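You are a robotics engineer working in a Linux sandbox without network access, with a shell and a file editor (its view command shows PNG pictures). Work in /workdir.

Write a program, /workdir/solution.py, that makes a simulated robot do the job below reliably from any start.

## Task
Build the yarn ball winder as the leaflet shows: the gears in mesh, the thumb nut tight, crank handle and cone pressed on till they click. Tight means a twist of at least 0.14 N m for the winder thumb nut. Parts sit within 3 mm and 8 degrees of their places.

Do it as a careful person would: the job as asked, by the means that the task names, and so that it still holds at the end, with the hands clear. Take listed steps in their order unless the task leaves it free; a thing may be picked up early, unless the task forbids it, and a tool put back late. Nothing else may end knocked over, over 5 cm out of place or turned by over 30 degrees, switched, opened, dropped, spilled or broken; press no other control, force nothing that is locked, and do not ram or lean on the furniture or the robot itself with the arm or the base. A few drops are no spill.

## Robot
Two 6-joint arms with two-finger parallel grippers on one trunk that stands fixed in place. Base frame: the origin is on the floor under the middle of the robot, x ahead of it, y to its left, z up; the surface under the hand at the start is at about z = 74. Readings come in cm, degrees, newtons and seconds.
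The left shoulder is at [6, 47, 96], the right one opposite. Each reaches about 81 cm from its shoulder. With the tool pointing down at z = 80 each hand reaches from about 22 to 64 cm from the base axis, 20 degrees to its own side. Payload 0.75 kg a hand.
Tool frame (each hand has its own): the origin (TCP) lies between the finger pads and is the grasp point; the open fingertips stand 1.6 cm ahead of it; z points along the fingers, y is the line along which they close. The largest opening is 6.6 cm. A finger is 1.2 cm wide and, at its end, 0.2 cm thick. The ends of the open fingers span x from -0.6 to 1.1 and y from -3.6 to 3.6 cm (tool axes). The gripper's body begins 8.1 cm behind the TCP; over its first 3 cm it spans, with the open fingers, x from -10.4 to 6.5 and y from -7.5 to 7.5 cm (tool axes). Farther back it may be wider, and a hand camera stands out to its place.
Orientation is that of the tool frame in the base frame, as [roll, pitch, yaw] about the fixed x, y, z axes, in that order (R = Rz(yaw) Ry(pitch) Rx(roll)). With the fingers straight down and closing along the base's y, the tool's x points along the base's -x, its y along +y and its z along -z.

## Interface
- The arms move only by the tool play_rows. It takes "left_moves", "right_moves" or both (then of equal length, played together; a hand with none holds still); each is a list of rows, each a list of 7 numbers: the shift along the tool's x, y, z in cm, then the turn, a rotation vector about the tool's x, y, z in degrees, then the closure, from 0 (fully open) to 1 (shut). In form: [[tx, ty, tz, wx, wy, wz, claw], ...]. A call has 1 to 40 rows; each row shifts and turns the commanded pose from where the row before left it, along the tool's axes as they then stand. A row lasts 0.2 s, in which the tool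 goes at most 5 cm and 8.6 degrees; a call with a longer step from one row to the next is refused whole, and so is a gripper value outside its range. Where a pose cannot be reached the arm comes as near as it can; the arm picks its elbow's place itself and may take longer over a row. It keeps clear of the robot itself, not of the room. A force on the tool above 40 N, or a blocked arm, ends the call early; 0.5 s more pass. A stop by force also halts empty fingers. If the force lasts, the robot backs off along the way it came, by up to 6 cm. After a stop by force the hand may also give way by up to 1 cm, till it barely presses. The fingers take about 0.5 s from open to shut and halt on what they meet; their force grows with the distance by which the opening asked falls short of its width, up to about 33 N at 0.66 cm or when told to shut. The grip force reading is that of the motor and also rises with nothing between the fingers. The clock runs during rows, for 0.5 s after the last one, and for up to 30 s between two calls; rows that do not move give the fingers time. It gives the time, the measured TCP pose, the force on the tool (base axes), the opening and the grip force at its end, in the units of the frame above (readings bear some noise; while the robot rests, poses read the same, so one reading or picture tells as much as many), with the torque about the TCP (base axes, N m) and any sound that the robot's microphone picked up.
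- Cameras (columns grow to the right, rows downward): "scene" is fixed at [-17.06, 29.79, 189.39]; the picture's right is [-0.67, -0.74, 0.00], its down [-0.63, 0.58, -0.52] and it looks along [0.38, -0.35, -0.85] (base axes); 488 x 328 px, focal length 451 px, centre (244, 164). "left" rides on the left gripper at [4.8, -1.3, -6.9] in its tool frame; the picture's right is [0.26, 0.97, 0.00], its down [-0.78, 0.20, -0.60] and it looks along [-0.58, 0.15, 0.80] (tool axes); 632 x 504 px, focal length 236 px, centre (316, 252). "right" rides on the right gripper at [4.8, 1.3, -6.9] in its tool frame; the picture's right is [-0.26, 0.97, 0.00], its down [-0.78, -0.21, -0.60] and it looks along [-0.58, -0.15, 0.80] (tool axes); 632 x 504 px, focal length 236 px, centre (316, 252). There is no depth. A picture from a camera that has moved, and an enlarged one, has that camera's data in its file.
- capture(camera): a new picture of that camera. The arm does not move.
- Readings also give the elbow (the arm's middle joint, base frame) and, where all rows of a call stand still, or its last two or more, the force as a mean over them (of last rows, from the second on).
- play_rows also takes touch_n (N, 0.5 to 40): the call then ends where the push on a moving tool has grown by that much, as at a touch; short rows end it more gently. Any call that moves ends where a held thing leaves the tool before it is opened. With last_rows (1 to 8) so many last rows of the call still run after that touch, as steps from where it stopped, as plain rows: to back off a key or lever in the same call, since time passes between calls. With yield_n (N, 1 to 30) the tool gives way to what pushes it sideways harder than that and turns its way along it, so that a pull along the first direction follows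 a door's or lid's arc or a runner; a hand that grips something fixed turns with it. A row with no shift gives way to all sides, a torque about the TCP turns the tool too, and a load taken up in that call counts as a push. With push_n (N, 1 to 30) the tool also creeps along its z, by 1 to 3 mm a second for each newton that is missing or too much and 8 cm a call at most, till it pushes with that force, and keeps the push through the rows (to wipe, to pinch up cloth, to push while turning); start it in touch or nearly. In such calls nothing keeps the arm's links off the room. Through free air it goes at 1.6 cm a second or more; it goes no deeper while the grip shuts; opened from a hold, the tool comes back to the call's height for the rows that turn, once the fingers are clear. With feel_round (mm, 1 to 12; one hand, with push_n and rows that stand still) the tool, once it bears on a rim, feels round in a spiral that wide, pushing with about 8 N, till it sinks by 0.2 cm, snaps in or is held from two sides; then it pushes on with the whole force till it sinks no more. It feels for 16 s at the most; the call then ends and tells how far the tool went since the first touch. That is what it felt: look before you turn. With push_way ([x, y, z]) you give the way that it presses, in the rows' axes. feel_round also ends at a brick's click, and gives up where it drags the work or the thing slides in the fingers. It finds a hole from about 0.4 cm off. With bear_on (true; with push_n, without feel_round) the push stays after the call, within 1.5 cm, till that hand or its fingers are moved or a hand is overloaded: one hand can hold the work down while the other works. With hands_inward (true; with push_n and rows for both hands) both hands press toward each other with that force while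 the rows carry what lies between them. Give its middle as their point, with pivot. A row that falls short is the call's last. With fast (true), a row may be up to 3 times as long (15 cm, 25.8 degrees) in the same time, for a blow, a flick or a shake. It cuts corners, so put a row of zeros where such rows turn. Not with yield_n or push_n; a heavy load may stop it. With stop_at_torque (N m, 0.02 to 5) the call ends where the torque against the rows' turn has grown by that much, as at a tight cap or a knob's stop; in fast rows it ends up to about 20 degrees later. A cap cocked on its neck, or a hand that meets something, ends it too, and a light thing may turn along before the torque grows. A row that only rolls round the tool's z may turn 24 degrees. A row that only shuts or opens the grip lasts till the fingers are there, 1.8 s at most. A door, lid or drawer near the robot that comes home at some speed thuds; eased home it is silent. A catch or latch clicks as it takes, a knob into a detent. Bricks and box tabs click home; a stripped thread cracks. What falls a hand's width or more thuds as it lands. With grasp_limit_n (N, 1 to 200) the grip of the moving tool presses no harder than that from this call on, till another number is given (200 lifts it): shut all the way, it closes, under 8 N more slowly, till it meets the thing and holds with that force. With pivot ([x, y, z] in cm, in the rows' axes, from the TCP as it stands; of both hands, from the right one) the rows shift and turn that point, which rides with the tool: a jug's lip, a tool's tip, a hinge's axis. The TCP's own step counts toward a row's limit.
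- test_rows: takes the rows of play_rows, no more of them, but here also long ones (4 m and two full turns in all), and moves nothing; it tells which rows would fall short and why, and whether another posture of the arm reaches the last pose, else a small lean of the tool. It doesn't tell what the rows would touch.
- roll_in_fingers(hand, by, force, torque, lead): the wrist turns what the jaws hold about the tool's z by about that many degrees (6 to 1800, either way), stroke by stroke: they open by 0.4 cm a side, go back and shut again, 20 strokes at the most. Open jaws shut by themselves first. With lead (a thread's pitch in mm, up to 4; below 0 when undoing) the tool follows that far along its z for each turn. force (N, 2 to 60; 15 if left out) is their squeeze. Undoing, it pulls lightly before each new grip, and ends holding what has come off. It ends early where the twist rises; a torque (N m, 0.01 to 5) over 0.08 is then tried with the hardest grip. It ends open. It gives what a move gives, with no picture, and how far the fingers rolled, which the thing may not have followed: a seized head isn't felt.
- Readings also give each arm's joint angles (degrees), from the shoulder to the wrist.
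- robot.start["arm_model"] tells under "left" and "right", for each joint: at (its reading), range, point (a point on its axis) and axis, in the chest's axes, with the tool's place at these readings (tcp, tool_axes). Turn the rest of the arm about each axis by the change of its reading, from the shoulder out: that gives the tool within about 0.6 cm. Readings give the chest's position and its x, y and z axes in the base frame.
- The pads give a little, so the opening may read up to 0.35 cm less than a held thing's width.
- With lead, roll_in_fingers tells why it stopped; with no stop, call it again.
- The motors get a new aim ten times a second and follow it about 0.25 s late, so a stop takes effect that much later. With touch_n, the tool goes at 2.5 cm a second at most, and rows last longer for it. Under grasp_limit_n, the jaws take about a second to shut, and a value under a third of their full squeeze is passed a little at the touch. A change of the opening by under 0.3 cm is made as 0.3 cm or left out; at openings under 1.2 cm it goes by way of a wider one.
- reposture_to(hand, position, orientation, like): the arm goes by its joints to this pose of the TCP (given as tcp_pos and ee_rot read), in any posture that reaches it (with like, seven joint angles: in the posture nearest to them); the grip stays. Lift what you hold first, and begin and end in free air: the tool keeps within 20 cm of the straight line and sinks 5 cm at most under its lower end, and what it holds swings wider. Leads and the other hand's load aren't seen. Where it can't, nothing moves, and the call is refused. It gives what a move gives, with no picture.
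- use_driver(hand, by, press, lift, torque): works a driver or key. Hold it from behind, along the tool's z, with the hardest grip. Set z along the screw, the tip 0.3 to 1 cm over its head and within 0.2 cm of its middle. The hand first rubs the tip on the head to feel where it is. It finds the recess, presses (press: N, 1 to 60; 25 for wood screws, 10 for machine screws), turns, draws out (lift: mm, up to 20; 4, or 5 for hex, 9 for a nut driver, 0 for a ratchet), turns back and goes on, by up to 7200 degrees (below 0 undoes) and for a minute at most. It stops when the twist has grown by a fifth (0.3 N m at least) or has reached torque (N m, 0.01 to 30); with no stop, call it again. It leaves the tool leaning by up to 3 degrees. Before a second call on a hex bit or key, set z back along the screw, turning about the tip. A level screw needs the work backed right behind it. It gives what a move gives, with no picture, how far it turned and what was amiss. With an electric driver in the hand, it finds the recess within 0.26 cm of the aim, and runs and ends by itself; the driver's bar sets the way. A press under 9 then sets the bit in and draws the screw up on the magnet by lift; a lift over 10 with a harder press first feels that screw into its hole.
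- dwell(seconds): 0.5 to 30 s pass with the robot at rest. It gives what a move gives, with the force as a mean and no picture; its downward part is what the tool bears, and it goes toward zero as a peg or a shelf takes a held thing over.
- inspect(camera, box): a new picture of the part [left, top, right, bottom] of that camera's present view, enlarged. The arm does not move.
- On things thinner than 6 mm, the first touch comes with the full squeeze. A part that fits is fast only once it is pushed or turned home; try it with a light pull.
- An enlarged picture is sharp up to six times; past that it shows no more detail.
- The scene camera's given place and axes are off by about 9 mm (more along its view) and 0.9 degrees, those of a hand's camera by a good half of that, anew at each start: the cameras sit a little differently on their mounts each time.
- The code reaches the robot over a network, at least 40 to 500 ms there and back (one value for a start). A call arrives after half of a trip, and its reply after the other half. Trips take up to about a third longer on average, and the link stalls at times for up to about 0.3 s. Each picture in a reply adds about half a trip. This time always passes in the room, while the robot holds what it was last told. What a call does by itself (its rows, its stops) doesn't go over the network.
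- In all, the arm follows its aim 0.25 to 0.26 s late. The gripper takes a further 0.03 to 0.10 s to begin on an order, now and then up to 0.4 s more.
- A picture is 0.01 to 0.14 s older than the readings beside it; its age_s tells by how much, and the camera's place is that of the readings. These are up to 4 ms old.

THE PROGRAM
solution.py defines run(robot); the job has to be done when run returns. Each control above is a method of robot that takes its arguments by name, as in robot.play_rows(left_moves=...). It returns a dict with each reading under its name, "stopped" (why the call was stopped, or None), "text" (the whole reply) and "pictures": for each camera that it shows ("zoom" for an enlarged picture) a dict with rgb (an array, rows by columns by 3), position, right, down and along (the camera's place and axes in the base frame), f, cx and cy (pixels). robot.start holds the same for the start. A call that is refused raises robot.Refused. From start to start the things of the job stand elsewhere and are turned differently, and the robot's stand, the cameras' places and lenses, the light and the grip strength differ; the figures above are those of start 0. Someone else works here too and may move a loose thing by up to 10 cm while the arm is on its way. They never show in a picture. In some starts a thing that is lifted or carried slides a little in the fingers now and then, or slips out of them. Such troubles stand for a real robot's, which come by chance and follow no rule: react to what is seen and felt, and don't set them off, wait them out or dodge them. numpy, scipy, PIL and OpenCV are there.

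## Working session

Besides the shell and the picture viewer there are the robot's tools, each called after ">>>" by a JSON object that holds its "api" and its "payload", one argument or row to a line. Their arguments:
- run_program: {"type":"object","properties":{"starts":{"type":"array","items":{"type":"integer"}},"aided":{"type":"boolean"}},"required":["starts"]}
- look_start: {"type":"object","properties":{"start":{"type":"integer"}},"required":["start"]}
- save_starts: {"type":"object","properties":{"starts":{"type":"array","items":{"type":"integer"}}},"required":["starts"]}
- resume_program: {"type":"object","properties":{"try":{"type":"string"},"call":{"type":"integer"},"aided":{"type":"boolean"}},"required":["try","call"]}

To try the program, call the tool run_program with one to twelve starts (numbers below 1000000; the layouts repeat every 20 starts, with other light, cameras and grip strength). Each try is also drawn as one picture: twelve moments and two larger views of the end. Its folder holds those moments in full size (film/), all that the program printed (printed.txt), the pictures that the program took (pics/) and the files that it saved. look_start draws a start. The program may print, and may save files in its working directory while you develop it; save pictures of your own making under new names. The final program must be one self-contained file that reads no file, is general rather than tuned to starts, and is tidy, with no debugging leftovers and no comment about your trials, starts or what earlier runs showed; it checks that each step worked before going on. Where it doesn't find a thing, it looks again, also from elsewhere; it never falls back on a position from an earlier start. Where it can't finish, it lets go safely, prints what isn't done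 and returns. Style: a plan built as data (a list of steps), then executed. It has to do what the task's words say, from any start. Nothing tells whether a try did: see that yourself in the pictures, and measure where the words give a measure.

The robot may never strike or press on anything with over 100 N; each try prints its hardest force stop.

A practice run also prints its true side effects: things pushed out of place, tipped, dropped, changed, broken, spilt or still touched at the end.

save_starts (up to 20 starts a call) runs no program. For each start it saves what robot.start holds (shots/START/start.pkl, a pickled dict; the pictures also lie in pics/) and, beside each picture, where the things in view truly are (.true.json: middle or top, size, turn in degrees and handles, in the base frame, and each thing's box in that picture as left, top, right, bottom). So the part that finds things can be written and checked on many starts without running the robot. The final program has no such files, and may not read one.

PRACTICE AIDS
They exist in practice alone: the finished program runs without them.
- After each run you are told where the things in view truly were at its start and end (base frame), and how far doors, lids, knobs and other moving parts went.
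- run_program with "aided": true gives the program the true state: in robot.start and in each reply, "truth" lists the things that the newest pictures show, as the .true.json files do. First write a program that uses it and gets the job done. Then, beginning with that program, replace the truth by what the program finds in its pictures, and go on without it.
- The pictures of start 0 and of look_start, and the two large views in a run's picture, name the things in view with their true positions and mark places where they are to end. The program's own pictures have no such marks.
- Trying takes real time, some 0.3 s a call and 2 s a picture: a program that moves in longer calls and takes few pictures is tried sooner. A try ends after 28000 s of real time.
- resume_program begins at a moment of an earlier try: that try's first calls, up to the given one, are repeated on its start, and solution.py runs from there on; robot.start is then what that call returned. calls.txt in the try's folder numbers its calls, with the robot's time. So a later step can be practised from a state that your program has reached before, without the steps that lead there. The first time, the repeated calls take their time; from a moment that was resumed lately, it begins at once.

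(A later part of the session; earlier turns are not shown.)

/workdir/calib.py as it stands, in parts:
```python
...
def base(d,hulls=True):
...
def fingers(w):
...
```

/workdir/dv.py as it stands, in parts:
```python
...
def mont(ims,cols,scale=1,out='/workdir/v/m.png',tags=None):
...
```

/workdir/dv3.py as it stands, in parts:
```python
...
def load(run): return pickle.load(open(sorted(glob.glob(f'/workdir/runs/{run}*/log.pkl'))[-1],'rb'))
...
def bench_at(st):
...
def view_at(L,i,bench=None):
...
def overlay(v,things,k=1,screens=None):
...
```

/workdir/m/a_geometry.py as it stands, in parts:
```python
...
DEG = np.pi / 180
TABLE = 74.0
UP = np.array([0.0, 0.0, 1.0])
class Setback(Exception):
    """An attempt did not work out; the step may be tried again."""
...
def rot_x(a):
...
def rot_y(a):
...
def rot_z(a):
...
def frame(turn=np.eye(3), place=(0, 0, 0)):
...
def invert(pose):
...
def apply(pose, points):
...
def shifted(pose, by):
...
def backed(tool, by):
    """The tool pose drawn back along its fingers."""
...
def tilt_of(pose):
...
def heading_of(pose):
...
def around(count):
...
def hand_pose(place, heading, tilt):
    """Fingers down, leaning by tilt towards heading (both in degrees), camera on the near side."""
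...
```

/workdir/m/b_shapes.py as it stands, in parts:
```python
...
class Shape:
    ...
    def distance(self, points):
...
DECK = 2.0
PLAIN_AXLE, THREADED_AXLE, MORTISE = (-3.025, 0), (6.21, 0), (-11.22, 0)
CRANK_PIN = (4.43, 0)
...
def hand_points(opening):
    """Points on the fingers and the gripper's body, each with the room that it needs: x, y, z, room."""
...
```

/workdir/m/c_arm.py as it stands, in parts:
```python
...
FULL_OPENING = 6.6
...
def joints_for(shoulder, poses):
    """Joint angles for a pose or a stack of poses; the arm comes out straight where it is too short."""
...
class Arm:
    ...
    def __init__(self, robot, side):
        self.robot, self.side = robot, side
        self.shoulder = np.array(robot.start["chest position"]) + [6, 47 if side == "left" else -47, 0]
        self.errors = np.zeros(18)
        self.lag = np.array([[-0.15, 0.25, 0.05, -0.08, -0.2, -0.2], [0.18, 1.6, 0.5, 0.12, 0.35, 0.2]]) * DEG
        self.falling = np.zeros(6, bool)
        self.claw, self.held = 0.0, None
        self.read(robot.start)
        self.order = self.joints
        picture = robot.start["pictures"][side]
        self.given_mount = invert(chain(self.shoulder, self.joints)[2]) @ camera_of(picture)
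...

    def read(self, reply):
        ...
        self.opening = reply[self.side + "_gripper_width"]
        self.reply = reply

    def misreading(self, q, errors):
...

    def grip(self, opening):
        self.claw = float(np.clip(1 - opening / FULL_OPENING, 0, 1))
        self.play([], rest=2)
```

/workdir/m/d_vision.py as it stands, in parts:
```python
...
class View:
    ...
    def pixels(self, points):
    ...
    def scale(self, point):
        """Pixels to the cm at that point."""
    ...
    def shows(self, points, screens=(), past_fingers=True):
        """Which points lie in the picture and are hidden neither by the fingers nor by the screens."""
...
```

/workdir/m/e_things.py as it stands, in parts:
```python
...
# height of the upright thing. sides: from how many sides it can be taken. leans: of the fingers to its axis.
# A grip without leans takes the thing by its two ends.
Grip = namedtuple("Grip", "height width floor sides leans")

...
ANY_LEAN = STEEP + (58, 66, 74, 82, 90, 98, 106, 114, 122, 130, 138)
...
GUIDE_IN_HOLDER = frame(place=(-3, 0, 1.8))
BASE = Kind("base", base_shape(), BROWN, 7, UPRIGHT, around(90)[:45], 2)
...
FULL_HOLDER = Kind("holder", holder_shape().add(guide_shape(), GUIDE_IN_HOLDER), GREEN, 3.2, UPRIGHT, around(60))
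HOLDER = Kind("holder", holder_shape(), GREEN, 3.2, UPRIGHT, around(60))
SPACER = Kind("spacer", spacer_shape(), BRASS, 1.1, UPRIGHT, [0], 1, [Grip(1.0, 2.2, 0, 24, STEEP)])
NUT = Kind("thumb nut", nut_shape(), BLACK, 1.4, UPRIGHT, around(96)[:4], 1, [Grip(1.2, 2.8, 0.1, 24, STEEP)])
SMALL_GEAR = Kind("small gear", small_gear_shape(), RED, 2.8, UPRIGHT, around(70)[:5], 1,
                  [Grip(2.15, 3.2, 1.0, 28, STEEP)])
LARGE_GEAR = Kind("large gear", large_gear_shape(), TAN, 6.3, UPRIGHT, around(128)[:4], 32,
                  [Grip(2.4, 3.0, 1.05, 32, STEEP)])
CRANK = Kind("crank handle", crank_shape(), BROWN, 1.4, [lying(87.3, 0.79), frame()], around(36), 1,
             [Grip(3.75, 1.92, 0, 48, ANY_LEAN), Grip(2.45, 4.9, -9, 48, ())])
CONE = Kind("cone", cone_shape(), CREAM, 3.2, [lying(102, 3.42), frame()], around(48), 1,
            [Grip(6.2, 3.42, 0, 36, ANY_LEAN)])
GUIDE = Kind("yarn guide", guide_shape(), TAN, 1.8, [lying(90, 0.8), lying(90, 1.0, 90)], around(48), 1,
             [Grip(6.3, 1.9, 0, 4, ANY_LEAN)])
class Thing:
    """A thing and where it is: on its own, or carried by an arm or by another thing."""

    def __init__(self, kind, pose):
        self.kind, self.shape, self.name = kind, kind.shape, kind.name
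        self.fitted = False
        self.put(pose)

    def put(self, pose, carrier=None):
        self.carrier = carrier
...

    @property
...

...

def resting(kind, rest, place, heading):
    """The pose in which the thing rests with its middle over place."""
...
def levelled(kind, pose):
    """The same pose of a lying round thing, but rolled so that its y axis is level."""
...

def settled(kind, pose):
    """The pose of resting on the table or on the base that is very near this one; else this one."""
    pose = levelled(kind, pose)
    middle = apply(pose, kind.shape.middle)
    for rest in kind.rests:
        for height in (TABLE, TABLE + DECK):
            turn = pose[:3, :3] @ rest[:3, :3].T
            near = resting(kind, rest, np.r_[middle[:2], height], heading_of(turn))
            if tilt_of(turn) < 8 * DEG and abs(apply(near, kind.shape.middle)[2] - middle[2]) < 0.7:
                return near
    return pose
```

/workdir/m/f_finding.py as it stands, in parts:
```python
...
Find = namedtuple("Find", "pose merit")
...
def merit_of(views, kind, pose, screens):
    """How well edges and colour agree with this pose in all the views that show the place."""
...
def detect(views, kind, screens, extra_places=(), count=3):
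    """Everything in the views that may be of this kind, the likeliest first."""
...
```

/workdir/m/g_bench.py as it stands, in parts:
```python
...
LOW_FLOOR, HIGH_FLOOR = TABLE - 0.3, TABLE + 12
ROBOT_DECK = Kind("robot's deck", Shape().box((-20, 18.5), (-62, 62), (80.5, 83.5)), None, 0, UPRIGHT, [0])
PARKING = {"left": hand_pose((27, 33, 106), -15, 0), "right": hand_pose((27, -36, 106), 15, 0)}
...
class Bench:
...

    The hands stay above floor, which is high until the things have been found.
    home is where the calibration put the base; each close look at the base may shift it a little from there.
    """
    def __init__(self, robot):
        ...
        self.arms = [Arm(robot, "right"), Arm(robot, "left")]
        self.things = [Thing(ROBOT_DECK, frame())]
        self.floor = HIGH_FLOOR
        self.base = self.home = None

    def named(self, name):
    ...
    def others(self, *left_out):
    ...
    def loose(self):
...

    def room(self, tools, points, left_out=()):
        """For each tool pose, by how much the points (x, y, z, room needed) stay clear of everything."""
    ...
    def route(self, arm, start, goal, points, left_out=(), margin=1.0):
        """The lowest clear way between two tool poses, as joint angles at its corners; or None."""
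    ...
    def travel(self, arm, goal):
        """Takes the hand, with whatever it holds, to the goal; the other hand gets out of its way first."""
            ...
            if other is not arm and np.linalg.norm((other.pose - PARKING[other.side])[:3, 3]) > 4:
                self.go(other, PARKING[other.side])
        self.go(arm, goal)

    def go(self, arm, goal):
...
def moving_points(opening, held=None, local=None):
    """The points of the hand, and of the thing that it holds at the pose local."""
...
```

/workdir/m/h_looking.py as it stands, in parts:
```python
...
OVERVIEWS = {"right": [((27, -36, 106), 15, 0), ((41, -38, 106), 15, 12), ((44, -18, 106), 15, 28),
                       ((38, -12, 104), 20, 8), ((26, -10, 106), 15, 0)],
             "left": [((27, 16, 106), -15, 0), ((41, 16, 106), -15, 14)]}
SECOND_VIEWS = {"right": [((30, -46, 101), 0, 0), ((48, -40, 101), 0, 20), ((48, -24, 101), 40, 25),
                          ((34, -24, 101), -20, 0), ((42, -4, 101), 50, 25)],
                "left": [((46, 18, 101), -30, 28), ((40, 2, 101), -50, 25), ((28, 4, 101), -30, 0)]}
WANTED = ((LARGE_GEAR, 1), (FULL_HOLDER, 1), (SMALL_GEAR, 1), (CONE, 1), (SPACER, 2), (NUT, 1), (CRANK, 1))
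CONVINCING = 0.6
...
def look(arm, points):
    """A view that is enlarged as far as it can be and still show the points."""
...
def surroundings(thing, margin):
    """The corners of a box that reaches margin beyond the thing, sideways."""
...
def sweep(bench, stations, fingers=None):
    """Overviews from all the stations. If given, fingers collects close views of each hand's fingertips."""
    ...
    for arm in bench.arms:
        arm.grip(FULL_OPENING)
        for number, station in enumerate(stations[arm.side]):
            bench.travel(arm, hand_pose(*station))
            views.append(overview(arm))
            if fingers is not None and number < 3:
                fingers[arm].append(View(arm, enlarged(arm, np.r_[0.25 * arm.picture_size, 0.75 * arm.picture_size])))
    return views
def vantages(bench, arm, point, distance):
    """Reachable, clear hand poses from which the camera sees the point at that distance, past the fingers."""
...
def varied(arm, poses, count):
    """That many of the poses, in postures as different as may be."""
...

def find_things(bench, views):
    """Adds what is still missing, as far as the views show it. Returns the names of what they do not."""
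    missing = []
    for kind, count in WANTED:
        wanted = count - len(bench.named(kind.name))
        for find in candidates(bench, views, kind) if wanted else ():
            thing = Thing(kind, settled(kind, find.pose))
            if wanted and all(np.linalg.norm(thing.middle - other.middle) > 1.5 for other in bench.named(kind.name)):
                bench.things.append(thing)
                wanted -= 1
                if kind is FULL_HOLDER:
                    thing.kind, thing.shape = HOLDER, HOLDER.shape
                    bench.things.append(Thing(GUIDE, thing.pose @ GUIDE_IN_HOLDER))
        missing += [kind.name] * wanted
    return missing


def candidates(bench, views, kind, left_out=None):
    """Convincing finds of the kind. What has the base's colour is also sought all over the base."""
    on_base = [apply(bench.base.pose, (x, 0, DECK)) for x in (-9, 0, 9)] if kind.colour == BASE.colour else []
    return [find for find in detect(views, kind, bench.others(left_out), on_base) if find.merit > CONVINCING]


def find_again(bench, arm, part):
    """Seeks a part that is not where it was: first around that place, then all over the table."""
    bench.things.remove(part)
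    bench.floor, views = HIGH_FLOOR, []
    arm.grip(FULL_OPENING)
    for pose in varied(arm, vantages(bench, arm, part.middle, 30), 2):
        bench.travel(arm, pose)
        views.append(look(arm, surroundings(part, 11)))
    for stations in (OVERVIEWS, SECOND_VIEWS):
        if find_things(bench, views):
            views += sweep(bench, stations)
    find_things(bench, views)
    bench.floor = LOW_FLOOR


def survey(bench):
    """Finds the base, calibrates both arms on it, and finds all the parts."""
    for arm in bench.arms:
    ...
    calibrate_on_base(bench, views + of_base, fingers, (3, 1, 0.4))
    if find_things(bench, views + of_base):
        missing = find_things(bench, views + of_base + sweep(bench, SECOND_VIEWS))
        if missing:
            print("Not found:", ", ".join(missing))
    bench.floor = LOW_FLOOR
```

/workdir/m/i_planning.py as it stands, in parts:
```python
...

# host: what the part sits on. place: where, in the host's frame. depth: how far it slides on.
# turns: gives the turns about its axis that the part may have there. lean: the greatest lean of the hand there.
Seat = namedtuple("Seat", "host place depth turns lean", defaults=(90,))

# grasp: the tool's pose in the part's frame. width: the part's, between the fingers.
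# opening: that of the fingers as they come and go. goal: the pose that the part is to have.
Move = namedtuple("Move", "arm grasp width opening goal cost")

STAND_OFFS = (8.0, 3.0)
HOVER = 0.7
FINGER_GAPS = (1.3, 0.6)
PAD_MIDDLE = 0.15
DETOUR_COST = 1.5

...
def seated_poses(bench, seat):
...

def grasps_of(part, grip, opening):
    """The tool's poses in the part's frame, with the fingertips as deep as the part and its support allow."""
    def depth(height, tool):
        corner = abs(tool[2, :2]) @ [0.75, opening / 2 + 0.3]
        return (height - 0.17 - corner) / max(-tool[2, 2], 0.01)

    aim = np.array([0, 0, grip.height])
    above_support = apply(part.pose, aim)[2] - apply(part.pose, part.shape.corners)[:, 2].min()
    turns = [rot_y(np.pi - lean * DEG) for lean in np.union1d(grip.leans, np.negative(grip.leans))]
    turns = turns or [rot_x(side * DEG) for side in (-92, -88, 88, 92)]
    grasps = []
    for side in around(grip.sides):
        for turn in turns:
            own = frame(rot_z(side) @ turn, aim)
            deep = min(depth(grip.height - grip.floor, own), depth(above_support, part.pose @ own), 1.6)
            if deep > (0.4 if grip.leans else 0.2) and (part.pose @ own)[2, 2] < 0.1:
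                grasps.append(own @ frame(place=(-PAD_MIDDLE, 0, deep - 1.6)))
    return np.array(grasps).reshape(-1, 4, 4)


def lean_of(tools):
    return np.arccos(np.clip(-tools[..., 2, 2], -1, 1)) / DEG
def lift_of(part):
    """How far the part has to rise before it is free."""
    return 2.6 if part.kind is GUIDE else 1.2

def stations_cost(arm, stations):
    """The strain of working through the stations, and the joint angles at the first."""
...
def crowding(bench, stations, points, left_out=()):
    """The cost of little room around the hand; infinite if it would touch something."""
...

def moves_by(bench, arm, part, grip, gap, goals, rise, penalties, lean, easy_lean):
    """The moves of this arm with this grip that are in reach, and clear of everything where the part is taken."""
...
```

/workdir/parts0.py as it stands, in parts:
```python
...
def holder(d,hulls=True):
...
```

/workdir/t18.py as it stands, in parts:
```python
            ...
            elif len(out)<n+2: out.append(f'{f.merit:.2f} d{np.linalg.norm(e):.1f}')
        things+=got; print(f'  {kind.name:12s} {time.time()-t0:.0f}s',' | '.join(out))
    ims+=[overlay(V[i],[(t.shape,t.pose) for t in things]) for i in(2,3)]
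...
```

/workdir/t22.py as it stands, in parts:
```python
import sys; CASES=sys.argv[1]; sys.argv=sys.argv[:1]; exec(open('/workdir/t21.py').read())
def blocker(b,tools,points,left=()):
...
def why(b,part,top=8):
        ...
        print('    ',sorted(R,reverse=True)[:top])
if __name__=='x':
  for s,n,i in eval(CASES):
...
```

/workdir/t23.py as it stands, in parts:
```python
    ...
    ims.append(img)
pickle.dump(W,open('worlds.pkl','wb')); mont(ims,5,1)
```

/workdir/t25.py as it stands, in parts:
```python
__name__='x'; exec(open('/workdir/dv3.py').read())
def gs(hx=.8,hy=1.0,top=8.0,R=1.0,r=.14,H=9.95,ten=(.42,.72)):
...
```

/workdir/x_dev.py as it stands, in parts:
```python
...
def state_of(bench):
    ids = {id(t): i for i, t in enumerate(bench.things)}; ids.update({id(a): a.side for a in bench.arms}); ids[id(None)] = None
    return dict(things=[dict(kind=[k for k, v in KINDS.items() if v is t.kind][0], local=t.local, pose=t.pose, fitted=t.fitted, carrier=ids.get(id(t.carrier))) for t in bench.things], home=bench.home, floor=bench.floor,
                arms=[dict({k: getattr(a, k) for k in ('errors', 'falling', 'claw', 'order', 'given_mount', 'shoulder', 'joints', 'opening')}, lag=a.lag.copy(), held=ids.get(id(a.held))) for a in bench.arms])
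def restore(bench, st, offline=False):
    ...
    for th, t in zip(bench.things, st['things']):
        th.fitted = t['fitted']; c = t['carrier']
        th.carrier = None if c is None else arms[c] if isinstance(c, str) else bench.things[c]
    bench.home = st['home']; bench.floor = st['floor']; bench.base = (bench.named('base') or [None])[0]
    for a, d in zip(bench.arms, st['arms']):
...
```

```bash
cd /workdir && cp -r m m_ctx4 && python - <<'E'
p='m/e_things.py'; s=open(p).read()
s=s.replace('''# A grip without leans takes the thing by its two ends.
Grip = namedtuple("Grip", "height width floor sides leans")''','''# skews: of the fingers to a lying rod, which they turn straight as they close.
Grip = namedtuple("Grip", "height width floor sides leans skews", defaults=((0,),))''')
s=s.replace("[Grip(3.75, 1.92, 0, 48, ANY_LEAN), Grip(2.45, 4.9, -9, 48, ())])","[Grip(3.75, 1.92, 0, 48, ANY_LEAN), Grip(3.3, 1.8, 0, 2, ANY_LEAN, (-48, -36, -24, 24, 36, 48))])")
s=s.replace('''    """A thing and where it is: on its own, or carried by an arm or by another thing."""
''','''    """A thing and where it is: on its own, or carried by an arm or by another thing.

    seat is set once a part has been brought to its place on the winder, fitted once it is home there.
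    """
''')
s=s.replace("        self.fitted = False\n","        self.seat, self.fitted = None, False\n")
s=s.replace('''def settled(kind, pose):
    """The pose of resting on the table or on the base that is very near this one; else this one."""
    pose = levelled(kind, pose)
    middle = apply(pose, kind.shape.middle)
    for rest in kind.rests:
        for height in (TABLE, TABLE + DECK):
            turn = pose[:3, :3] @ rest[:3, :3].T
            near = resting(kind, rest, np.r_[middle[:2], height], heading_of(turn))
            if tilt_of(turn) < 8 * DEG and abs(apply(near, kind.shape.middle)[2] - middle[2]) < 0.7:
                return near
    return pose
''','''def rest_near(kind, pose, height):
    """The pose of resting at that height that is very near this pose; or None."""
    middle = apply(pose, kind.shape.middle)
    for rest in kind.rests:
        turn = levelled(kind, pose)[:3, :3] @ rest[:3, :3].T
        near = resting(kind, rest, np.r_[middle[:2], height], heading_of(turn))
        if tilt_of(turn) < 8 * DEG and abs(apply(near, kind.shape.middle)[2] - middle[2]) < 0.7:
            return near
    return None


def settled(kind, pose):
    """The measured pose, put to rest on the table or on the base if it is very near that."""
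    rests = [rest_near(kind, pose, height) for height in (TABLE, TABLE + DECK)]
    return next((rest for rest in rests if rest is not None), levelled(kind, pose))

''')
open(p,'w').write(s)

p='m/c_arm.py'; s=open(p).read()
s=s.replace("        self.claw, self.held = 0.0, None\n","        self.claw, self.held, self.heard = 0.0, None, \"\"\n")
s=s.replace("        self.reply = reply\n","        self.heard += str(reply.get(\"heard\") or \"\")\n        self.reply = reply\n")
s=s.replace('''    def grip(self, opening):''','''    def push(self, force):
        """Presses straight down with that force."""
        self.read(self.robot.play_rows(**{self.side + "_moves": [[0.0] * 6 + [self.claw]] * 8},
                                       push_n=force, push_way=[float(share) for share in -self.pose[2, :3]]))

    def grip(self, opening):''')
open(p,'w').write(s)

p='m/g_bench.py'; s=open(p).read()
s=s.replace('''    The hands stay above floor, which is high until the things have been found.
''','''    arm is the one at work. The hands stay above floor, which is high while things are being sought.
''')
s=s.replace("        self.things = [Thing(ROBOT_DECK, frame())]\n","        self.arm = self.arms[0]\n        self.things = [Thing(ROBOT_DECK, frame())]\n")
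s=s.replace("        self.base = self.home = None\n","        self.base = self.home = self.lost = None\n")
s=s.replace('''    def room(self, tools''','''    def lose(self, part):
        """Forgets where the part is, but for a hint as to where to look first."""
        part.put(part.pose)
        self.lost = part
        self.things = self.others(part, *self.named(HOLDER.name) * (part.kind is GUIDE))

    def room(self, tools''')
s=s.replace('''                self.go(other, PARKING[other.side])
        self.go(arm, goal)''','''                self.arm = other
                self.go(other, PARKING[other.side])
        self.arm = arm
        self.go(arm, goal)''')
open(p,'w').write(s)

p='m/h_looking.py'; s=open(p).read()
s=s.replace("WANTED = ((LARGE_GEAR, 1), (FULL_HOLDER, 1), (SMALL_GEAR, 1), (CONE, 1), (SPACER, 2), (NUT, 1), (CRANK, 1))",
"WANTED = ((LARGE_GEAR, 1), (HOLDER, 1), (GUIDE, 1), (SMALL_GEAR, 1), (CONE, 1), (SPACER, 2), (NUT, 1), (CRANK, 1))")
a=s.index("def find_things"); b=s.index("def survey")
s=s[:a]+'''def find_things(bench, views):
    """Adds what is still missing, as far as the views show it. Returns whether nothing is missing then."""
    for kind, count in WANTED:
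        finds = candidates(bench, views, kind) if len(bench.named(kind.name)) < count else ()
        for find in finds:
            thing, known = Thing(kind, settled(kind, find.pose)), bench.named(kind.name)
            if len(known) < count and all(np.linalg.norm(thing.middle - other.middle) > 1.5 for other in known):
                bench.things.append(thing)
    return all(len(bench.named(kind.name)) == count for kind, count in WANTED)


def candidates(bench, views, kind):
    """Convincing finds of the kind, the likeliest first."""
    def convincing(finds):
        return [find for find in finds if find.merit > CONVINCING]

    screens = bench.things
    if kind is HOLDER:
        return convincing(detect(views, FULL_HOLDER, screens)) or convincing(detect(views, HOLDER, screens))
    in_holder = [holder.pose @ GUIDE_IN_HOLDER for holder in bench.named(HOLDER.name) if kind is GUIDE]
    tops = [apply(bench.base.pose, (x, 0, DECK)) for x in (-9, 0, 9)]
    tops += [apply(gear.pose, (x, 0, 1)) for gear in bench.named(LARGE_GEAR.name) for x in (-4, 4)]
    return (convincing([Find(pose, merit_of(views, kind, pose, screens)) for pose in in_holder])
            or convincing(detect(views, kind, screens, tops[:3] * (kind.colour == BASE.colour)))
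            or convincing(detect(views, kind, screens, tops, count=0)))


def seek_missing(bench):
    """Seeks what is missing: first around the place where a part was lost, then all over the table."""
    arm, lost, views = bench.arm, bench.lost, []
    bench.floor, bench.lost = HIGH_FLOOR, None
    try:
        for pose in varied(arm, vantages(bench, arm, lost.middle, 30), 2) if lost else ():
            bench.travel(arm, pose)
            arm.grip(FULL_OPENING)
            views.append(look(arm, surroundings(lost, 11)))
        for stations in (OVERVIEWS, SECOND_VIEWS):
            if find_things(bench, views):
                return
            views += sweep(bench, stations)
        find_things(bench, views)
    finally:
        bench.floor = LOW_FLOOR


'''+s[b:]
s=s.replace('''    if find_things(bench, views + of_base):
        missing = find_things(bench, views + of_base + sweep(bench, SECOND_VIEWS))
        if missing:
            print("Not found:", ", ".join(missing))
''','''    if not find_things(bench, views + of_base):
        find_things(bench, views + of_base + sweep(bench, SECOND_VIEWS))
''')
s=s.replace('''        arm.grip(FULL_OPENING)
        for number, station in enumerate(stations[arm.side]):
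            bench.travel(arm, hand_pose(*station))
''','''        for number, station in enumerate(stations[arm.side]):
            bench.travel(arm, hand_pose(*station))
            if arm.claw:
                arm.grip(FULL_OPENING)
''')
open(p,'w').write(s)

p='m/i_planning.py'; s=open(p).read()
a=s.index("# host: what the part"); b=s.index("STAND_OFFS =")
s=s[:a]+'''# host: what the part sits on. place: where, in the host's frame. depth: how far it slides on.
# turns: gives the turns about its axis that the part may have there.
# catch: how far above its place it stops until it is screwed or pressed home. lean: the hand's greatest lean there.
Seat = namedtuple("Seat", "host place depth turns catch lean", defaults=(0.0, 90))

# grasp: the tool's pose in the part's frame. width: the part's, between the fingers.
# opening: that of the fingers as they come and go. goal: the pose that the part is to have.
# seat: the seat in which the move ends; None for a halt on the table.
Move = namedtuple("Move", "part arm grasp width opening cost goal seat", defaults=(None, None))

'''+s[b:]
s=s.replace("PAD_MIDDLE = 0.15","PAD_MIDDLE = 0.2")
a=s.index("def grasps_of"); b=s.index("def lean_of")
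s=s[:a]+'''def grasps_of(part, grip, opening):
    """The tool's poses in the part's frame, with the fingertips as deep as the part and its support allow."""
    def depth(height, tool):
        corner = abs(tool[2, :2]) @ [0.67, opening / 2 + 0.3]
        return (height - 0.17 - corner) / max(-tool[2, 2], 0.01)

    aim = np.array([0, 0, grip.height])
    above_support = apply(part.pose, aim)[2] - apply(part.pose, part.shape.corners)[:, 2].min()
    grasps = []
    for skew, side, lean in product(grip.skews, around(grip.sides), np.union1d(grip.leans, np.negative(grip.leans))):
        own = frame(rot_x(skew * DEG) @ rot_z(side) @ rot_y(np.pi - lean * DEG), aim)
        deep = min(depth(grip.height - grip.floor, own), depth(above_support, part.pose @ own), 1.6)
        if deep > 0.35 and (part.pose @ own)[2, 2] < 0.1 and (not skew or tilt_of(part.pose) > 45 * DEG):
            grasps.append(own @ frame(place=(-PAD_MIDDLE, 0, deep - 1.6)))
    return np.array(grasps).reshape(-1, 4, 4)


'''+s[b:]
s=s.replace('''    return 2.6 if part.kind is GUIDE else 1.2''','''    return 1.0 + (part.seat.depth if part.seat else 1.6 if part.kind is GUIDE else 0.2)''')
a=s.index("def moves_by")
s=s[:a]+'''def ways_to_take(bench, part, gap):
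    """The grips on the part that are in reach and clear of everything; for a held part, the one that it is in."""
    if part.carrier in bench.arms:
        arm = part.carrier
        return [Move(part, arm, invert(part.local), arm.opening, min(round(arm.opening + gap, 1), FULL_OPENING), 0.0)]
    ways = []
    for arm, grip in product(bench.arms, part.kind.grips):
        askew = max(grip.skews) * DEG
        opening = round(grip.width / np.cos(askew) + 1.2 * np.tan(askew) + gap, 2)
        grasps = grasps_of(part, grip, opening)
        if not len(grasps):
            continue
        picks = part.pose @ grasps
        stations = [picks, shifted(picks, UP * lift_of(part))] + [backed(picks, by) for by in STAND_OFFS]
        costs = stations_cost(arm, stations)[0]
        usable = np.isfinite(costs)
        if usable.any():
            costs[usable] += crowding(bench, [tools[usable] for tools in stations], hand_points(opening))
        costs = 0.7 * costs + (lean_of(picks) / 60) ** 2 + SKEW_COST * (askew > 0)
        ways += [Move(part, arm, grasps[g], grip.width, opening, costs[g]) for g in np.flatnonzero(np.isfinite(costs))]
    return ways


@cache
def hand_hull(opening):
    points = hand_points(opening)
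    return points[ConvexHull(points[:, :3]).vertices]


def ways_to_goals(bench, way, goals, rise, penalties, lean, easy_lean):
    """The cheapest moves that begin with this grip and end within reach and above the table."""
    tools, hull = goals @ way.grasp, hand_hull(way.opening)
    lowest = (tools[:, 2, :3] @ hull[:, :3].T - hull[:, 3]).min(1) + tools[:, 2, 3]
    cost, joints = stations_cost(way.arm, [tools, shifted(tools, UP * (rise + HOVER)), backed(tools, 4)])
    cost += np.where((lean_of(tools) < lean + 1) & (lowest > bench.floor), (lean_of(tools) / easy_lean) ** 2, np.inf)
    cost += way.cost + penalties + 0.03 * abs(joints - joints_for(way.arm.shoulder, way.part.pose @ way.grasp)).sum(-1)
    return [way._replace(goal=goals[k], cost=cost[k]) for k in np.argsort(cost)[:40] if np.isfinite(cost[k])]


def best_move(bench, part, goals, rise, penalties=0.0, lean=90, easy_lean=25):
    """The cheapest way to take the part and bring it down by rise into one of the goals; or None."""
    for gap in FINGER_GAPS if len(goals) else ():
        moves = [move for way in ways_to_take(bench, part, gap)
                 for move in ways_to_goals(bench, way, goals, rise, penalties, lean, easy_lean)]
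        best, routes = None, 0
        for move in sorted(moves, key=lambda option: option.cost)[:1500]:
            if routes > 25 or (best and move.cost > best.cost - 0.02):
                break
            tool = move.goal @ move.grasp
            hover = shifted(tool, UP * (rise + HOVER))
            stations = [np.array([tool, hover, backed(tool, 4)])]
            cost = move.cost + crowding(bench, stations, hand_points(move.opening), [part]).max()
            if cost < (best.cost - 0.02 if best else np.inf):
                routes += 1
                lifted = shifted(part.pose @ move.grasp, UP * (0 if move.arm.held else lift_of(part)))
                points = moving_points(round(move.width, 1), part, invert(move.grasp))
                if bench.route(move.arm, lifted, hover, points, [part]):
                    best = move._replace(cost=cost)
        if best:
            return best
    return None


def resting_places(bench, part):
    """Free places on the table where the right hand, which does the fitting, takes a part with ease."""
    kind, shoulder = part.kind, bench.arms[0].shoulder
    places = np.array([[x, y, TABLE] for x in np.arange(26, 62, 2.5) for y in np.arange(-52, 12, 2.5)])
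    gaps = [thing.shape.distance(apply(invert(thing.pose), places + UP * height))
            for thing in bench.others(part) for height in (0.5, 4)]
    from_large_gear = np.linalg.norm(places - apply(bench.base.pose, (*THREADED_AXLE, 0)), axis=1) - 6.75
    gaps = np.min(gaps + [from_large_gear], axis=0) - kind.shape.radius
    costs = (np.maximum(abs(np.linalg.norm((places - shoulder)[:, :2], axis=1) - 43) - 5, 0) / 8) ** 2
    costs += 0.3 * np.maximum(5 - gaps, 0) + 0.012 * np.linalg.norm(places - part.middle, axis=1)
    goals, penalties = [], []
    for index in [index for index in np.argsort(costs) if gaps[index] > 2][:60:2]:
        outwards = np.arctan2(*(places[index] - shoulder)[1::-1])
        for rest in kind.rests:
            for heading in around(12):
                goals.append(resting(kind, rest, places[index], heading))
                awkward = 2.5 + np.cos(heading - outwards) if tilt_of(rest) > 45 * DEG else 0
                penalties.append(costs[index] + awkward)
    return np.array(goals), np.array(penalties)


def move_aside(bench, part):
    goals, penalties = resting_places(bench, part)
    return best_move(bench, part, goals, 0.6, penalties, easy_lean=60)


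def move_to_seat(bench, part, seat):
    move = best_move(bench, part, seated_poses(bench, seat), seat.depth, lean=seat.lean)
    return move and move._replace(seat=seat)


def next_move(bench, part, seat):
    """The move to the seat; or to a halt on the table, if that makes the seat much easier to reach; or None."""
    direct = move_to_seat(bench, part, seat)
    if direct and (direct.cost < DETOUR_COST + 0.5 or part.kind is GUIDE):
        return direct
    aside = move_aside(bench, part)
    if direct and aside:
        pose, carrier = part.pose, part.carrier
        part.put(aside.goal)
        later = move_to_seat(bench, part, seat)
        part.put(pose, carrier)
        if later and later.cost + DETOUR_COST < direct.cost:
            return aside
    return direct or aside


def choose_move(bench, parts, seat):
    """The best move for one of the parts; failing that, a move that takes a neighbour out of the way."""
    held = [thing for thing in bench.loose() if thing.carrier in bench.arms]
    if held and held[0] not in parts:
        moves = [move_aside(bench, held[0])]
    else:
        moves = [next_move(bench, part, seat) for part in held or parts]
    if not any(moves) and not held:
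        neighbours = [thing for thing in bench.loose() if thing not in parts and thing.kind is not GUIDE
                      and min(gap_between(thing, other) for other in [*parts, bench.base]) < 6]
        moves = [move_aside(bench, thing) for thing in neighbours]
    if not any(moves):
        raise Setback(f"there is no way to move the {parts[0].name}")
    return min(filter(None, moves), key=lambda move: move.cost + 3 * (move.seat is None))


def gap_between(a, b):
    return min(one.shape.distance(apply(invert(one.pose) @ other.pose, np.r_[other.shape.corners, other.shape.points])).min()
               for one, other in ((a, b), (b, a)))


def in_the_way(bench, seats):
    """The loose parts that lie on something, or that the parts fitted before them would touch or shut in."""
    things, parts = bench.things, [part for part in bench.loose() if part.kind is not GUIDE]
    found = [part for part in parts if rest_near(part.kind, part.pose, TABLE) is None]
    stand_ins = []
    for kind, seat in seats:
        bench.things = stand_ins + things
        for part in parts:
            if part.kind is kind and part not in found and stand_ins and (
                    min(gap_between(part, other) for other in stand_ins) < 1 or move_aside(bench, part) is None):
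                found.append(part)
        poses = seated_poses(bench, seat)
        stand_ins.append(Thing(kind, poses[len(poses) // 2]))
    bench.things = things
    return found
'''
s=s.replace("DETOUR_COST = 1.5","DETOUR_COST, SKEW_COST = 1.5, 4.0")
open(p,'w').write(s)
E
cat > m/w_plan.py <<'E'


# ---------------------------------------------------------------- the plan

SEATS = [
    (SPACER, Seat(BASE, (*PLAIN_AXLE, DECK), 4.17, any_turn)),
    (SPACER, Seat(BASE, (*THREADED_AXLE, DECK), 5.1, any_turn)),
    (LARGE_GEAR, Seat(BASE, (*THREADED_AXLE, DECK + 1), 4.1, pin_outwards)),
    (SMALL_GEAR, Seat(BASE, (*PLAIN_AXLE, DECK + 1), 3.17, in_mesh)),
    (NUT, Seat(BASE, (*THREADED_AXLE, DECK + 3.87), 1.23, any_turn, catch=0.83, lean=0)),
    (CRANK, Seat(LARGE_GEAR, (*CRANK_PIN, 1.2), 2.2, any_turn, catch=0.12)),
    (CONE, Seat(SMALL_GEAR, (0, 0, 2.15), 1.85, any_turn, catch=0.2)),
    (GUIDE, Seat(BASE, (*MORTISE, DECK), 1.6, either_way)),
]
E
sed -i "s/fitted=t.fitted, carrier/fitted=t.fitted, seat=[i for i, (k, s) in enumerate(SEATS) if s is t.seat], carrier/; s/th.fitted = t\['fitted'\]; c/th.fitted = t['fitted']; th.seat = SEATS[t['seat'][0]][1] if t.get('seat') else None; c/; s/home=bench.home, floor=bench.floor,/home=bench.home, floor=bench.floor, arm=bench.arms.index(bench.arm),/; s/bench.home = st\['home'\];/bench.arm = bench.arms[st.get('arm', 0)]; bench.home = st['home'];/" x_dev.py
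cat > t21.py <<'E'
# offline planning test
args=__import__('sys').argv[1:]; __name__='x'; exec(open('/workdir/dv3.py').read())
W=pickle.load(open('worlds.pkl','rb'))
def world(s,seed=0):
    b=bench_at(W[s]); cr=b.named(CRANK.name)[0]
    for t in(cr,b.named('cone')[0]):
        t.put(settled(t.kind,t.pose))
    return b
def tell(m):
    p=m.part; sk=abs((p.pose@m.grasp)[:3,1]@p.pose[:3,2])>.2
    return f"{m.arm.side[0].upper()}{'~'*int(sk)}{lean_of(p.pose@m.grasp):.0f}/{lean_of(m.goal@m.grasp):.0f}"+(f"({m.cost:.1f})" if m.seat else '^' if tilt_of(m.goal)<1 else '_')
def think(b):
    out=[]
    for p in in_the_way(b,SEATS):
        m=move_aside(b,p); out.append('['+p.name[:6]+(':FAIL' if m is None else tell(m))+']')
        if m: p.put(m.goal)
    for kind,seat in SEATS:
        o=kind.name[:3]+':'
        for k in range(4):
            parts=[p for p in b.loose() if p.kind is kind]
            try: m=choose_move(b,parts,seat)
            except Setback: o+='FAIL'; p=parts[0]; p.put(seated_poses(b,seat)[0]); p.fitted=True; break
            o+=('' if m.part in parts else '{'+m.part.name[:3]+'}')+tell(m); m.part.put(m.goal)
            if m.seat: m.part.fitted=True; break
        else: o+='LOOP'; p=parts[0]; p.put(seated_poses(b,seat)[0]); p.fitted=True
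        out.append(o)
    return ' '.join(out)
if args:
  for s in eval(args[0]):
    t0=time.time(); print(s,think(world(s)),f'{time.time()-t0:.0f}s',flush=True)
E
(python t21.py "range(0,20,2)" > /tmp/a.txt 2>&1 & python t21.py "range(1,20,2)" > /tmp/b.txt 2>&1; wait; sort -n /tmp/a.txt /tmp/b.txt)
```

```text
0 [crank L41/46^] spa:R8/8(0.8) spa:R16/16(1.6) lar:R0/0(0.3) sma:R16/16(1.2) thu:R0/0(0.3) cra:R0/0(0.2) con:R50/52^R0/0(0.1) yar:L8/8(0.4) 34s
1 spa:R16/16(1.9) spa:L16/16^R0/0(0.6) lar:R0/0(0.4) sma:R40/40^R8/8(0.6) thu:R0/0(1.2) cra:L35/52^R0/0(0.2) con:R10/10_R57/46(5.4) yar:L24/24(1.9) 56s
2 spa:R0/0(0.5) spa:R8/8(0.9) lar:R0/0(0.4) sma:R24/24(2.0) thu:R0/0(0.3) cra:R35/52^R0/0(0.2) con:R51/52(5.4) yar:L15/16(1.0) 138s
3 spa:R8/8(0.9) spa:R8/8(1.1) lar:R0/0(0.4) sma:R16/16(1.4) thu:R0/0(0.4) cra:R~30/30_R47/40(4.3) con:R4/4_R57/46(5.7) yar:L24/24(1.8) 32s
4 [coneR4/4_] spa:R0/0(0.7) spa:R32/32^R0/0(0.6) lar:R0/0(0.3) sma:R0/0(0.5) thu:R24/24^R0/0(0.1) cra:R35/52(5.3) con:R53/52(5.8) yar:L40/40(4.0) 40s
5 [small R46/46^] spa:R8/8(1.3) spa:L24/24^R0/0(0.8) lar:R0/0(0.5) sma:R8/8(1.0) thu:R0/0(0.9) cra:R~14/14_R47/40(4.4) con:R56/46(4.7) yar:L40/40(4.2) 46s
6 spa:R0/0(0.8) spa:L0/0^R0/0(0.5) lar:R0/0(0.3) sma:R8/8(1.0) thu:R16/16^R0/0(0.1) cra:R41/46(4.7) con:R57/52(6.1) yar:L16/16(0.9) 41s
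7 spa:R8/8(0.8) spa:R16/16(1.4) lar:R8/8(0.6) sma:L8/8^R0/0(0.6) thu:R0/0(0.2) cra:L~42/42_R41/46(5.2) con:R51/52(5.6) yar:L24/24(1.9) 38s
8 spa:R0/0(0.7) spa:R0/0(0.9) lar:R0/0(0.3) sma:R8/8(0.7) thu:R0/0(0.2) cra:L13/13_R21/66(7.8) con:R36/66^R0/0(0.1) yar:L32/32(2.6) 41s
9 [crank :FAIL] [spacer:FAIL] spa:L24/24^R8/8(0.9) spa:{sma}R0/0^{lar}R8/8^{thu}R8/8^FAIL lar:R0/0(0.4) sma:R8/8(0.6) thu:R0/0(0.2) cra:FAIL con:R56/46(4.8) yar:L24/24(2.3) 82s
10 spa:R0/0(0.6) spa:R8/8(0.8) lar:R0/0(0.3) sma:R0/0(0.4) thu:R0/0(0.1) cra:R35/52^R0/0(0.2) con:R45/58^R0/0(0.1) yar:L16/16(1.6) 50s
11 [crank R13/13_] spa:R0/0(0.6) spa:R0/0(0.6) lar:R1/0(0.4) sma:R8/8(0.6) thu:R0/0(0.3) cra:R~42/51(9.1) con:R4/4_R57/52(6.1) yar:L25/24(1.9) 37s
12 spa:R0/0(0.6) spa:R0/0(0.7) lar:R0/0(0.5) sma:R32/32^R0/0(0.4) thu:R0/0(0.1) cra:R21/66(7.7) con:R51/52(5.6) yar:FAIL 36s
13 spa:R8/8(0.9) spa:R0/0(0.6) lar:R0/0(0.3) sma:R8/8(0.6) thu:R0/0(0.2) cra:R11/11_R41/46^R0/0(0.3) con:R44/58^R8/8(0.4) yar:L24/24(2.0) 49s
14 spa:L16/16^R8/8(0.9) spa:L32/32^R0/0(0.6) lar:R0/0(0.4) sma:R8/8(0.7) thu:R0/0(1.0) cra:L41/46^R0/0(0.2) con:R45/58^R8/8(0.3) yar:L24/24(1.7) 55s
15 [coneR4/4_] spa:R8/8(0.9) spa:L16/16^R0/0(0.7) lar:R0/0(0.3) sma:R0/0(0.4) thu:R8/8^R0/0(0.1) cra:L41/46^R0/0(0.2) con:R57/52(5.9) yar:L16/16(0.9) 53s
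16 spa:R0/0(0.7) spa:R8/8(0.9) lar:R0/0(0.3) sma:R0/0(0.4) thu:R0/0(0.1) cra:R21/66(7.4) con:R44/58^R0/0(0.1) yar:L24/24(2.0) 36s
17 [spacerR40/40^] spa:R8/8(1.1) spa:R0/0(0.7) lar:R0/0(0.5) sma:L1/0^R8/8(0.9) thu:R0/0(0.3) cra:R47/40^R8/8(0.6) con:R56/46(4.9) yar:L40/40(4.3) 42s
18 [coneR20/20_] spa:R0/0(0.8) spa:R24/24(2.0) lar:R0/0(0.3) sma:L8/8^R0/0(0.5) thu:R0/0(0.1) cra:R15/74(9.6) con:R4/4_R57/52(6.3) yar:L16/16(0.9) 35s
19 spa:R0/0(0.7) spa:L0/0^R0/0(0.6) lar:R8/8(0.7) sma:R8/8(0.7) thu:R0/0(0.1) cra:L35/52^R0/0(0.2) con:R57/52(6.0) yar:L16/16(1.0) 46s
```

```bash
cd /workdir && sed -i 's/DETOUR_COST, SKEW_COST = 1.5, 4.0/DETOUR_COST, SKEW_COST = 1.5, 8.0/' m/i_planning.py && cat > t26.py <<'E'
import sys; sys.argv=sys.argv[:1]; exec(open('/workdir/t22.py').read().split("CASES=sys.argv[1]; sys.argv=sys.argv[:1]; ")[1].split("if __name__")[0])
def upto(b,n):
    for kind,seat in SEATS[:n]:
        p=[p for p in b.loose() if p.kind is kind][0]; P=seated_poses(b,seat); p.put(P[len(P)//2]); p.fitted=True
for s in (18,16):
    b=world(s); upto(b,5); p=b.named(CRANK.name)[0]; print(s,p.middle,heading_of(p.pose)/DEG)
    m=move_aside(b,p); print(m and (tell(m),m.cost,m.goal[:3,3],heading_of(m.goal)/DEG))
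    if m: p.put(m.goal); m=move_to_seat(b,p,SEATS[5][1]); print(m and tell(m))
b=world(9); p=b.named(CRANK.name)[0]; print(tilt_of(p.pose)/DEG,[t.middle for t in b.named('spacer')]); why(b,p,4)
b=world(12); upto(b,7); p=b.named(GUIDE.name)[0]; print(b.base.middle,heading_of(b.base.pose)/DEG,seated_poses(b,SEATS[7][1])[0][:3,3])
for w in ways_to_take(b,p,1.3):
    pk=p.pose@w.grasp; ms=ways_to_goals(b,w,seated_poses(b,SEATS[7][1]),1.6,0,90,25)
    print(w.arm.side,round(lean_of(pk)),round(np.arctan2(pk[1,2],pk[0,2])/DEG),round(w.cost,1),[(round(m.cost,1),blocker(b,np.array([m.goal@m.grasp,backed(m.goal@m.grasp,4)]),hand_points(m.opening),[p])) for m in ms])
E
python t26.py 2>&1 | cut -c1-200
```

```text
18 [54.792 -9.107 74.905] 167.53752430807234
('R9/9_', np.float64(2.477974243891251), array([29.724, -7.381, 74.79 ]), np.float64(-120.00000000000001))
R15/74(9.3)
16 [ 34.095 -11.364  74.905] -47.25388797440663
('R3/3_', np.float64(1.7663593569351739), array([29.724, -7.381, 74.79 ]), np.float64(-120.00000000000001))
R15/74(9.4)
104.11631712893183 [array([62.082, 15.833, 74.535]), array([42.119, -4.855, 74.474])]
crank handle [42.89  -3.23  75.468] heading -74 grasps 94
  right reachable 41
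     [((-0.26, 'base'), 20, 90), ((-0.26, 'base'), 20, 90), ((-0.32, 'base'), 16, 98), ((-0.36, 'base'), 17, 114)]
  left reachable 48
     [((-0.19, 'base'), 39, 66), ((-0.22, 'base'), 39, 66), ((-0.26, 'base'), 20, 90), ((-0.29, 'base'), 31, 74)]
crank handle [42.89  -3.23  75.468] heading -74 grasps 200
  right reachable 37
     [((-0.44, 'base'), 20, 119), ((-0.45, 'base'), 12, 112), ((-0.46, 'base'), 12, 112), ((-0.47, 'base'), 20, 119)]
  left reachable 94
     [((-0.34, 'base'), 29, 77), ((-0.35, 'crank handle'), 36, 71), ((-0.39, 'crank handle'), 50, 60), ((-0.4, 'base'), 21, 84)]
[ 48.079 -22.024  77.532] -88.79977909153034 [ 47.844 -10.807  76.032]
right 66 58 2.0 [(np.float64(9.2), (-1.49, 'cone'))]
right 52 58 1.5 [(np.float64(6.0), (-1.38, 'cone'))]
right 46 58 1.3 [(np.float64(4.9), (-1.45, 'cone'))]
right 40 58 1.4 [(np.float64(4.2), (-1.41, 'cone'))]
right 40 58 1.1 [(np.float64(3.9), (-2.13, 'cone'))]
right 46 58 1.1 [(np.float64(4.7), (-2.06, 'cone'))]
right 52 58 1.4 [(np.float64(6.0), (-1.98, 'cone'))]
right 66 58 2.1 [(np.float64(9.3), (-1.88, 'cone'))]
left 8 -30 0.3 []
left 16 -31 0.2 []
left 24 -32 0.2 []
left 32 -32 0.4 []
left 40 -32 0.7 []
left 46 -32 1.1 []
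left 52 -32 1.3 []
left 58 -32 1.5 []
left 74 -32 2.5 []
left 66 -32 1.7 []
left 58 -32 1.3 []
left 52 -32 1.3 []
left 46 -32 1.1 []
left 40 -32 0.8 []
left 32 -32 0.7 []
left 24 -32 0.7 []
left 16 -31 0.8 []
```

```bash
cd /workdir && cat > t27.py <<'E'
src=open('t26.py').read().split("for s in (18")[0]; exec(src)
b=world(12); upto(b,7); p=b.named(GUIDE.name)[0]; seat=SEATS[7][1]
for h in (6.3,7,7.5):
    p.kind=GUIDE._replace(grips=[Grip(h,1.9,0,4,tuple(range(0,70,3)))])
    for w in ways_to_take(b,p,1.3):
        pk=p.pose@w.grasp; ms=ways_to_goals(b,w,seated_poses(b,seat),1.6,0,90,25)
        if ms and lean_of(pk)<45: print(h,w.arm.side,round(lean_of(pk)),round(np.arctan2(pk[1,2],pk[0,2])/DEG),round(pk[2,0],1),round(w.cost,1),[(round(float(m.cost),1),blocker(b,np.array([m.goal@m.grasp,backed(m.goal@m.grasp,4)]),hand_points(m.opening),[p])) for m in ms])
p.kind=GUIDE
for r in GUIDE.rests:
    for hd in (-150,-120,-90):
        p.put(resting(GUIDE,r,np.array([42,-38,TABLE]),hd*DEG)); m=move_to_seat(b,p,seat); print(r[2,3],hd,m and tell(m))
b=world(9); p=b.named(CRANK.name)[0]
p.kind=CRANK._replace(grips=[Grip(h,1.6,0,48,ANY_LEAN) for h in (.7,1.3,2.0)]); why(b,p,3)
E
python t27.py 2>&1 | cut -c1-200
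```

```text
6.3 right 42 58 0.7 1.3 [(4.4, (-1.45, 'cone'))]
6.3 right 39 58 0.6 1.5 [(4.1, (-1.38, 'cone'))]
6.3 right 36 58 0.6 1.9 [(4.2, (-1.19, 'cone'))]
6.3 right 39 58 -0.6 1.2 [(3.8, (-2.14, 'cone'))]
6.3 right 42 58 -0.7 1.1 [(4.1, (-2.09, 'cone'))]
7 right 42 58 0.7 1.3 [(4.4, (-1.33, 'cone'))]
7 right 39 58 0.6 1.5 [(4.1, (-0.99, 'cone'))]
7 right 36 58 0.6 1.9 [(4.2, (-1.1, 'cone'))]
7 right 39 58 -0.6 1.2 [(3.8, (-2.1, 'cone'))]
7 right 42 58 -0.7 1.0 [(4.0, (-2.05, 'cone'))]
7.5 right 42 58 0.7 1.3 [(4.3, (-0.86, 'cone'))]
7.5 right 39 58 0.6 1.5 [(4.1, (-0.95, 'cone'))]
7.5 right 36 58 0.6 1.9 [(4.2, (-0.8, 'cone'))]
7.5 right 39 58 -0.6 1.1 [(3.8, (-2.07, 'cone'))]
7.5 right 42 58 -0.7 1.0 [(4.0, (-2.02, 'cone'))]
0.8 -150 None
0.8 -120 None
0.8 -90 None
1.0 -150 R8/82(11.6)
1.0 -120 R38/52(5.2)
1.0 -90 None
crank handle [42.89  -3.23  75.468] heading -74 grasps 150
  right reachable 65
     [((-0.47, 'spacer'), 46, 138), ((-0.49, 'crank handle'), 55, 138), ((-0.5, 'crank handle'), 47, 130)]
  left reachable 16
     [((-4.53, 'crank handle'), 88, 16), ((-4.75, 'floor/wall'), 89, 16), ((-4.89, 'floor/wall'), 89, 16)]
crank handle [42.89  -3.23  75.468] heading -74 grasps 498
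  right reachable 155
     [((-0.44, 'spacer'), 48, 74), ((-0.46, 'spacer'), 37, 114), ((-0.46, 'spacer'), 37, 98)]
  left reachable 188
     [((-0.44, 'spacer'), 48, 74), ((-0.46, 'spacer'), 37, 98), ((-0.49, 'spacer'), 50, 82)]
crank handle [42.89  -3.23  75.468] heading -74 grasps 326
  right reachable 116
     [((-0.41, 'spacer'), 40, 90), ((-0.42, 'small gear'), 42, 74), ((-0.42, 'base'), 37, 74)]
  left reachable 145
     [((-0.41, 'spacer'), 40, 90), ((-0.41, 'small gear'), 48, 66), ((-0.42, 'small gear'), 42, 74)]
```

```bash
cd /workdir && ls runs | tr '\n' ' ' | cut -c1-900; python - <<'E'
exec(open('/workdir/dv3.py').read().split("if __name__")[0])
import glob
d=[g for g in glob.glob('runs/01[123]_start*') if int(g.split('start')[1])%20==9]; print(d)
L=pickle.load(open(d[0]+'/log.pkl','rb')); st=list(L['states'].values())[-1][1]
W=pickle.load(open('worlds.pkl','rb')); ims=[]
for i in range(len(L['views'])):
    b,v=view_at(L,i,bench_at(W[9])); c=b.named(CRANK.name)[0]
    if v.shows(c.middle[None])[0] and v.scale(c.middle)>14:
        u=v.pixels(c.middle).astype(int); r=int(v.scale(c.middle)*6); im=overlay(v,b.things,3); im=np.pad(im,((3*r,3*r),(3*r,3*r),(0,0)))[3*u[1]:3*u[1]+6*r,3*u[0]:3*u[0]+6*r]; ims.append(cv2.resize(im,(450,450)))
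mont(ims[:6],3,1)
E
```

```text
002_start1 003_start19 004_start19 005_start2 005_start5 006_start13 007_start13 008_start13 009_start13 010_start20 010_start22 010_start25 010_start29 011_start0 011_start1 012_start10 012_start2 012_start3 012_start4 012_start5 012_start6 012_start7 012_start8 012_start9 013_start11 013_start12 013_start13 013_start14 013_start15 013_start16 013_start17 013_start18 013_start19 014_start0 015_start0 016_start0 017_start0 018_start0 019_start0 020_start0 021_start0 022_start0 023_start0 
['runs/012_start9']
```

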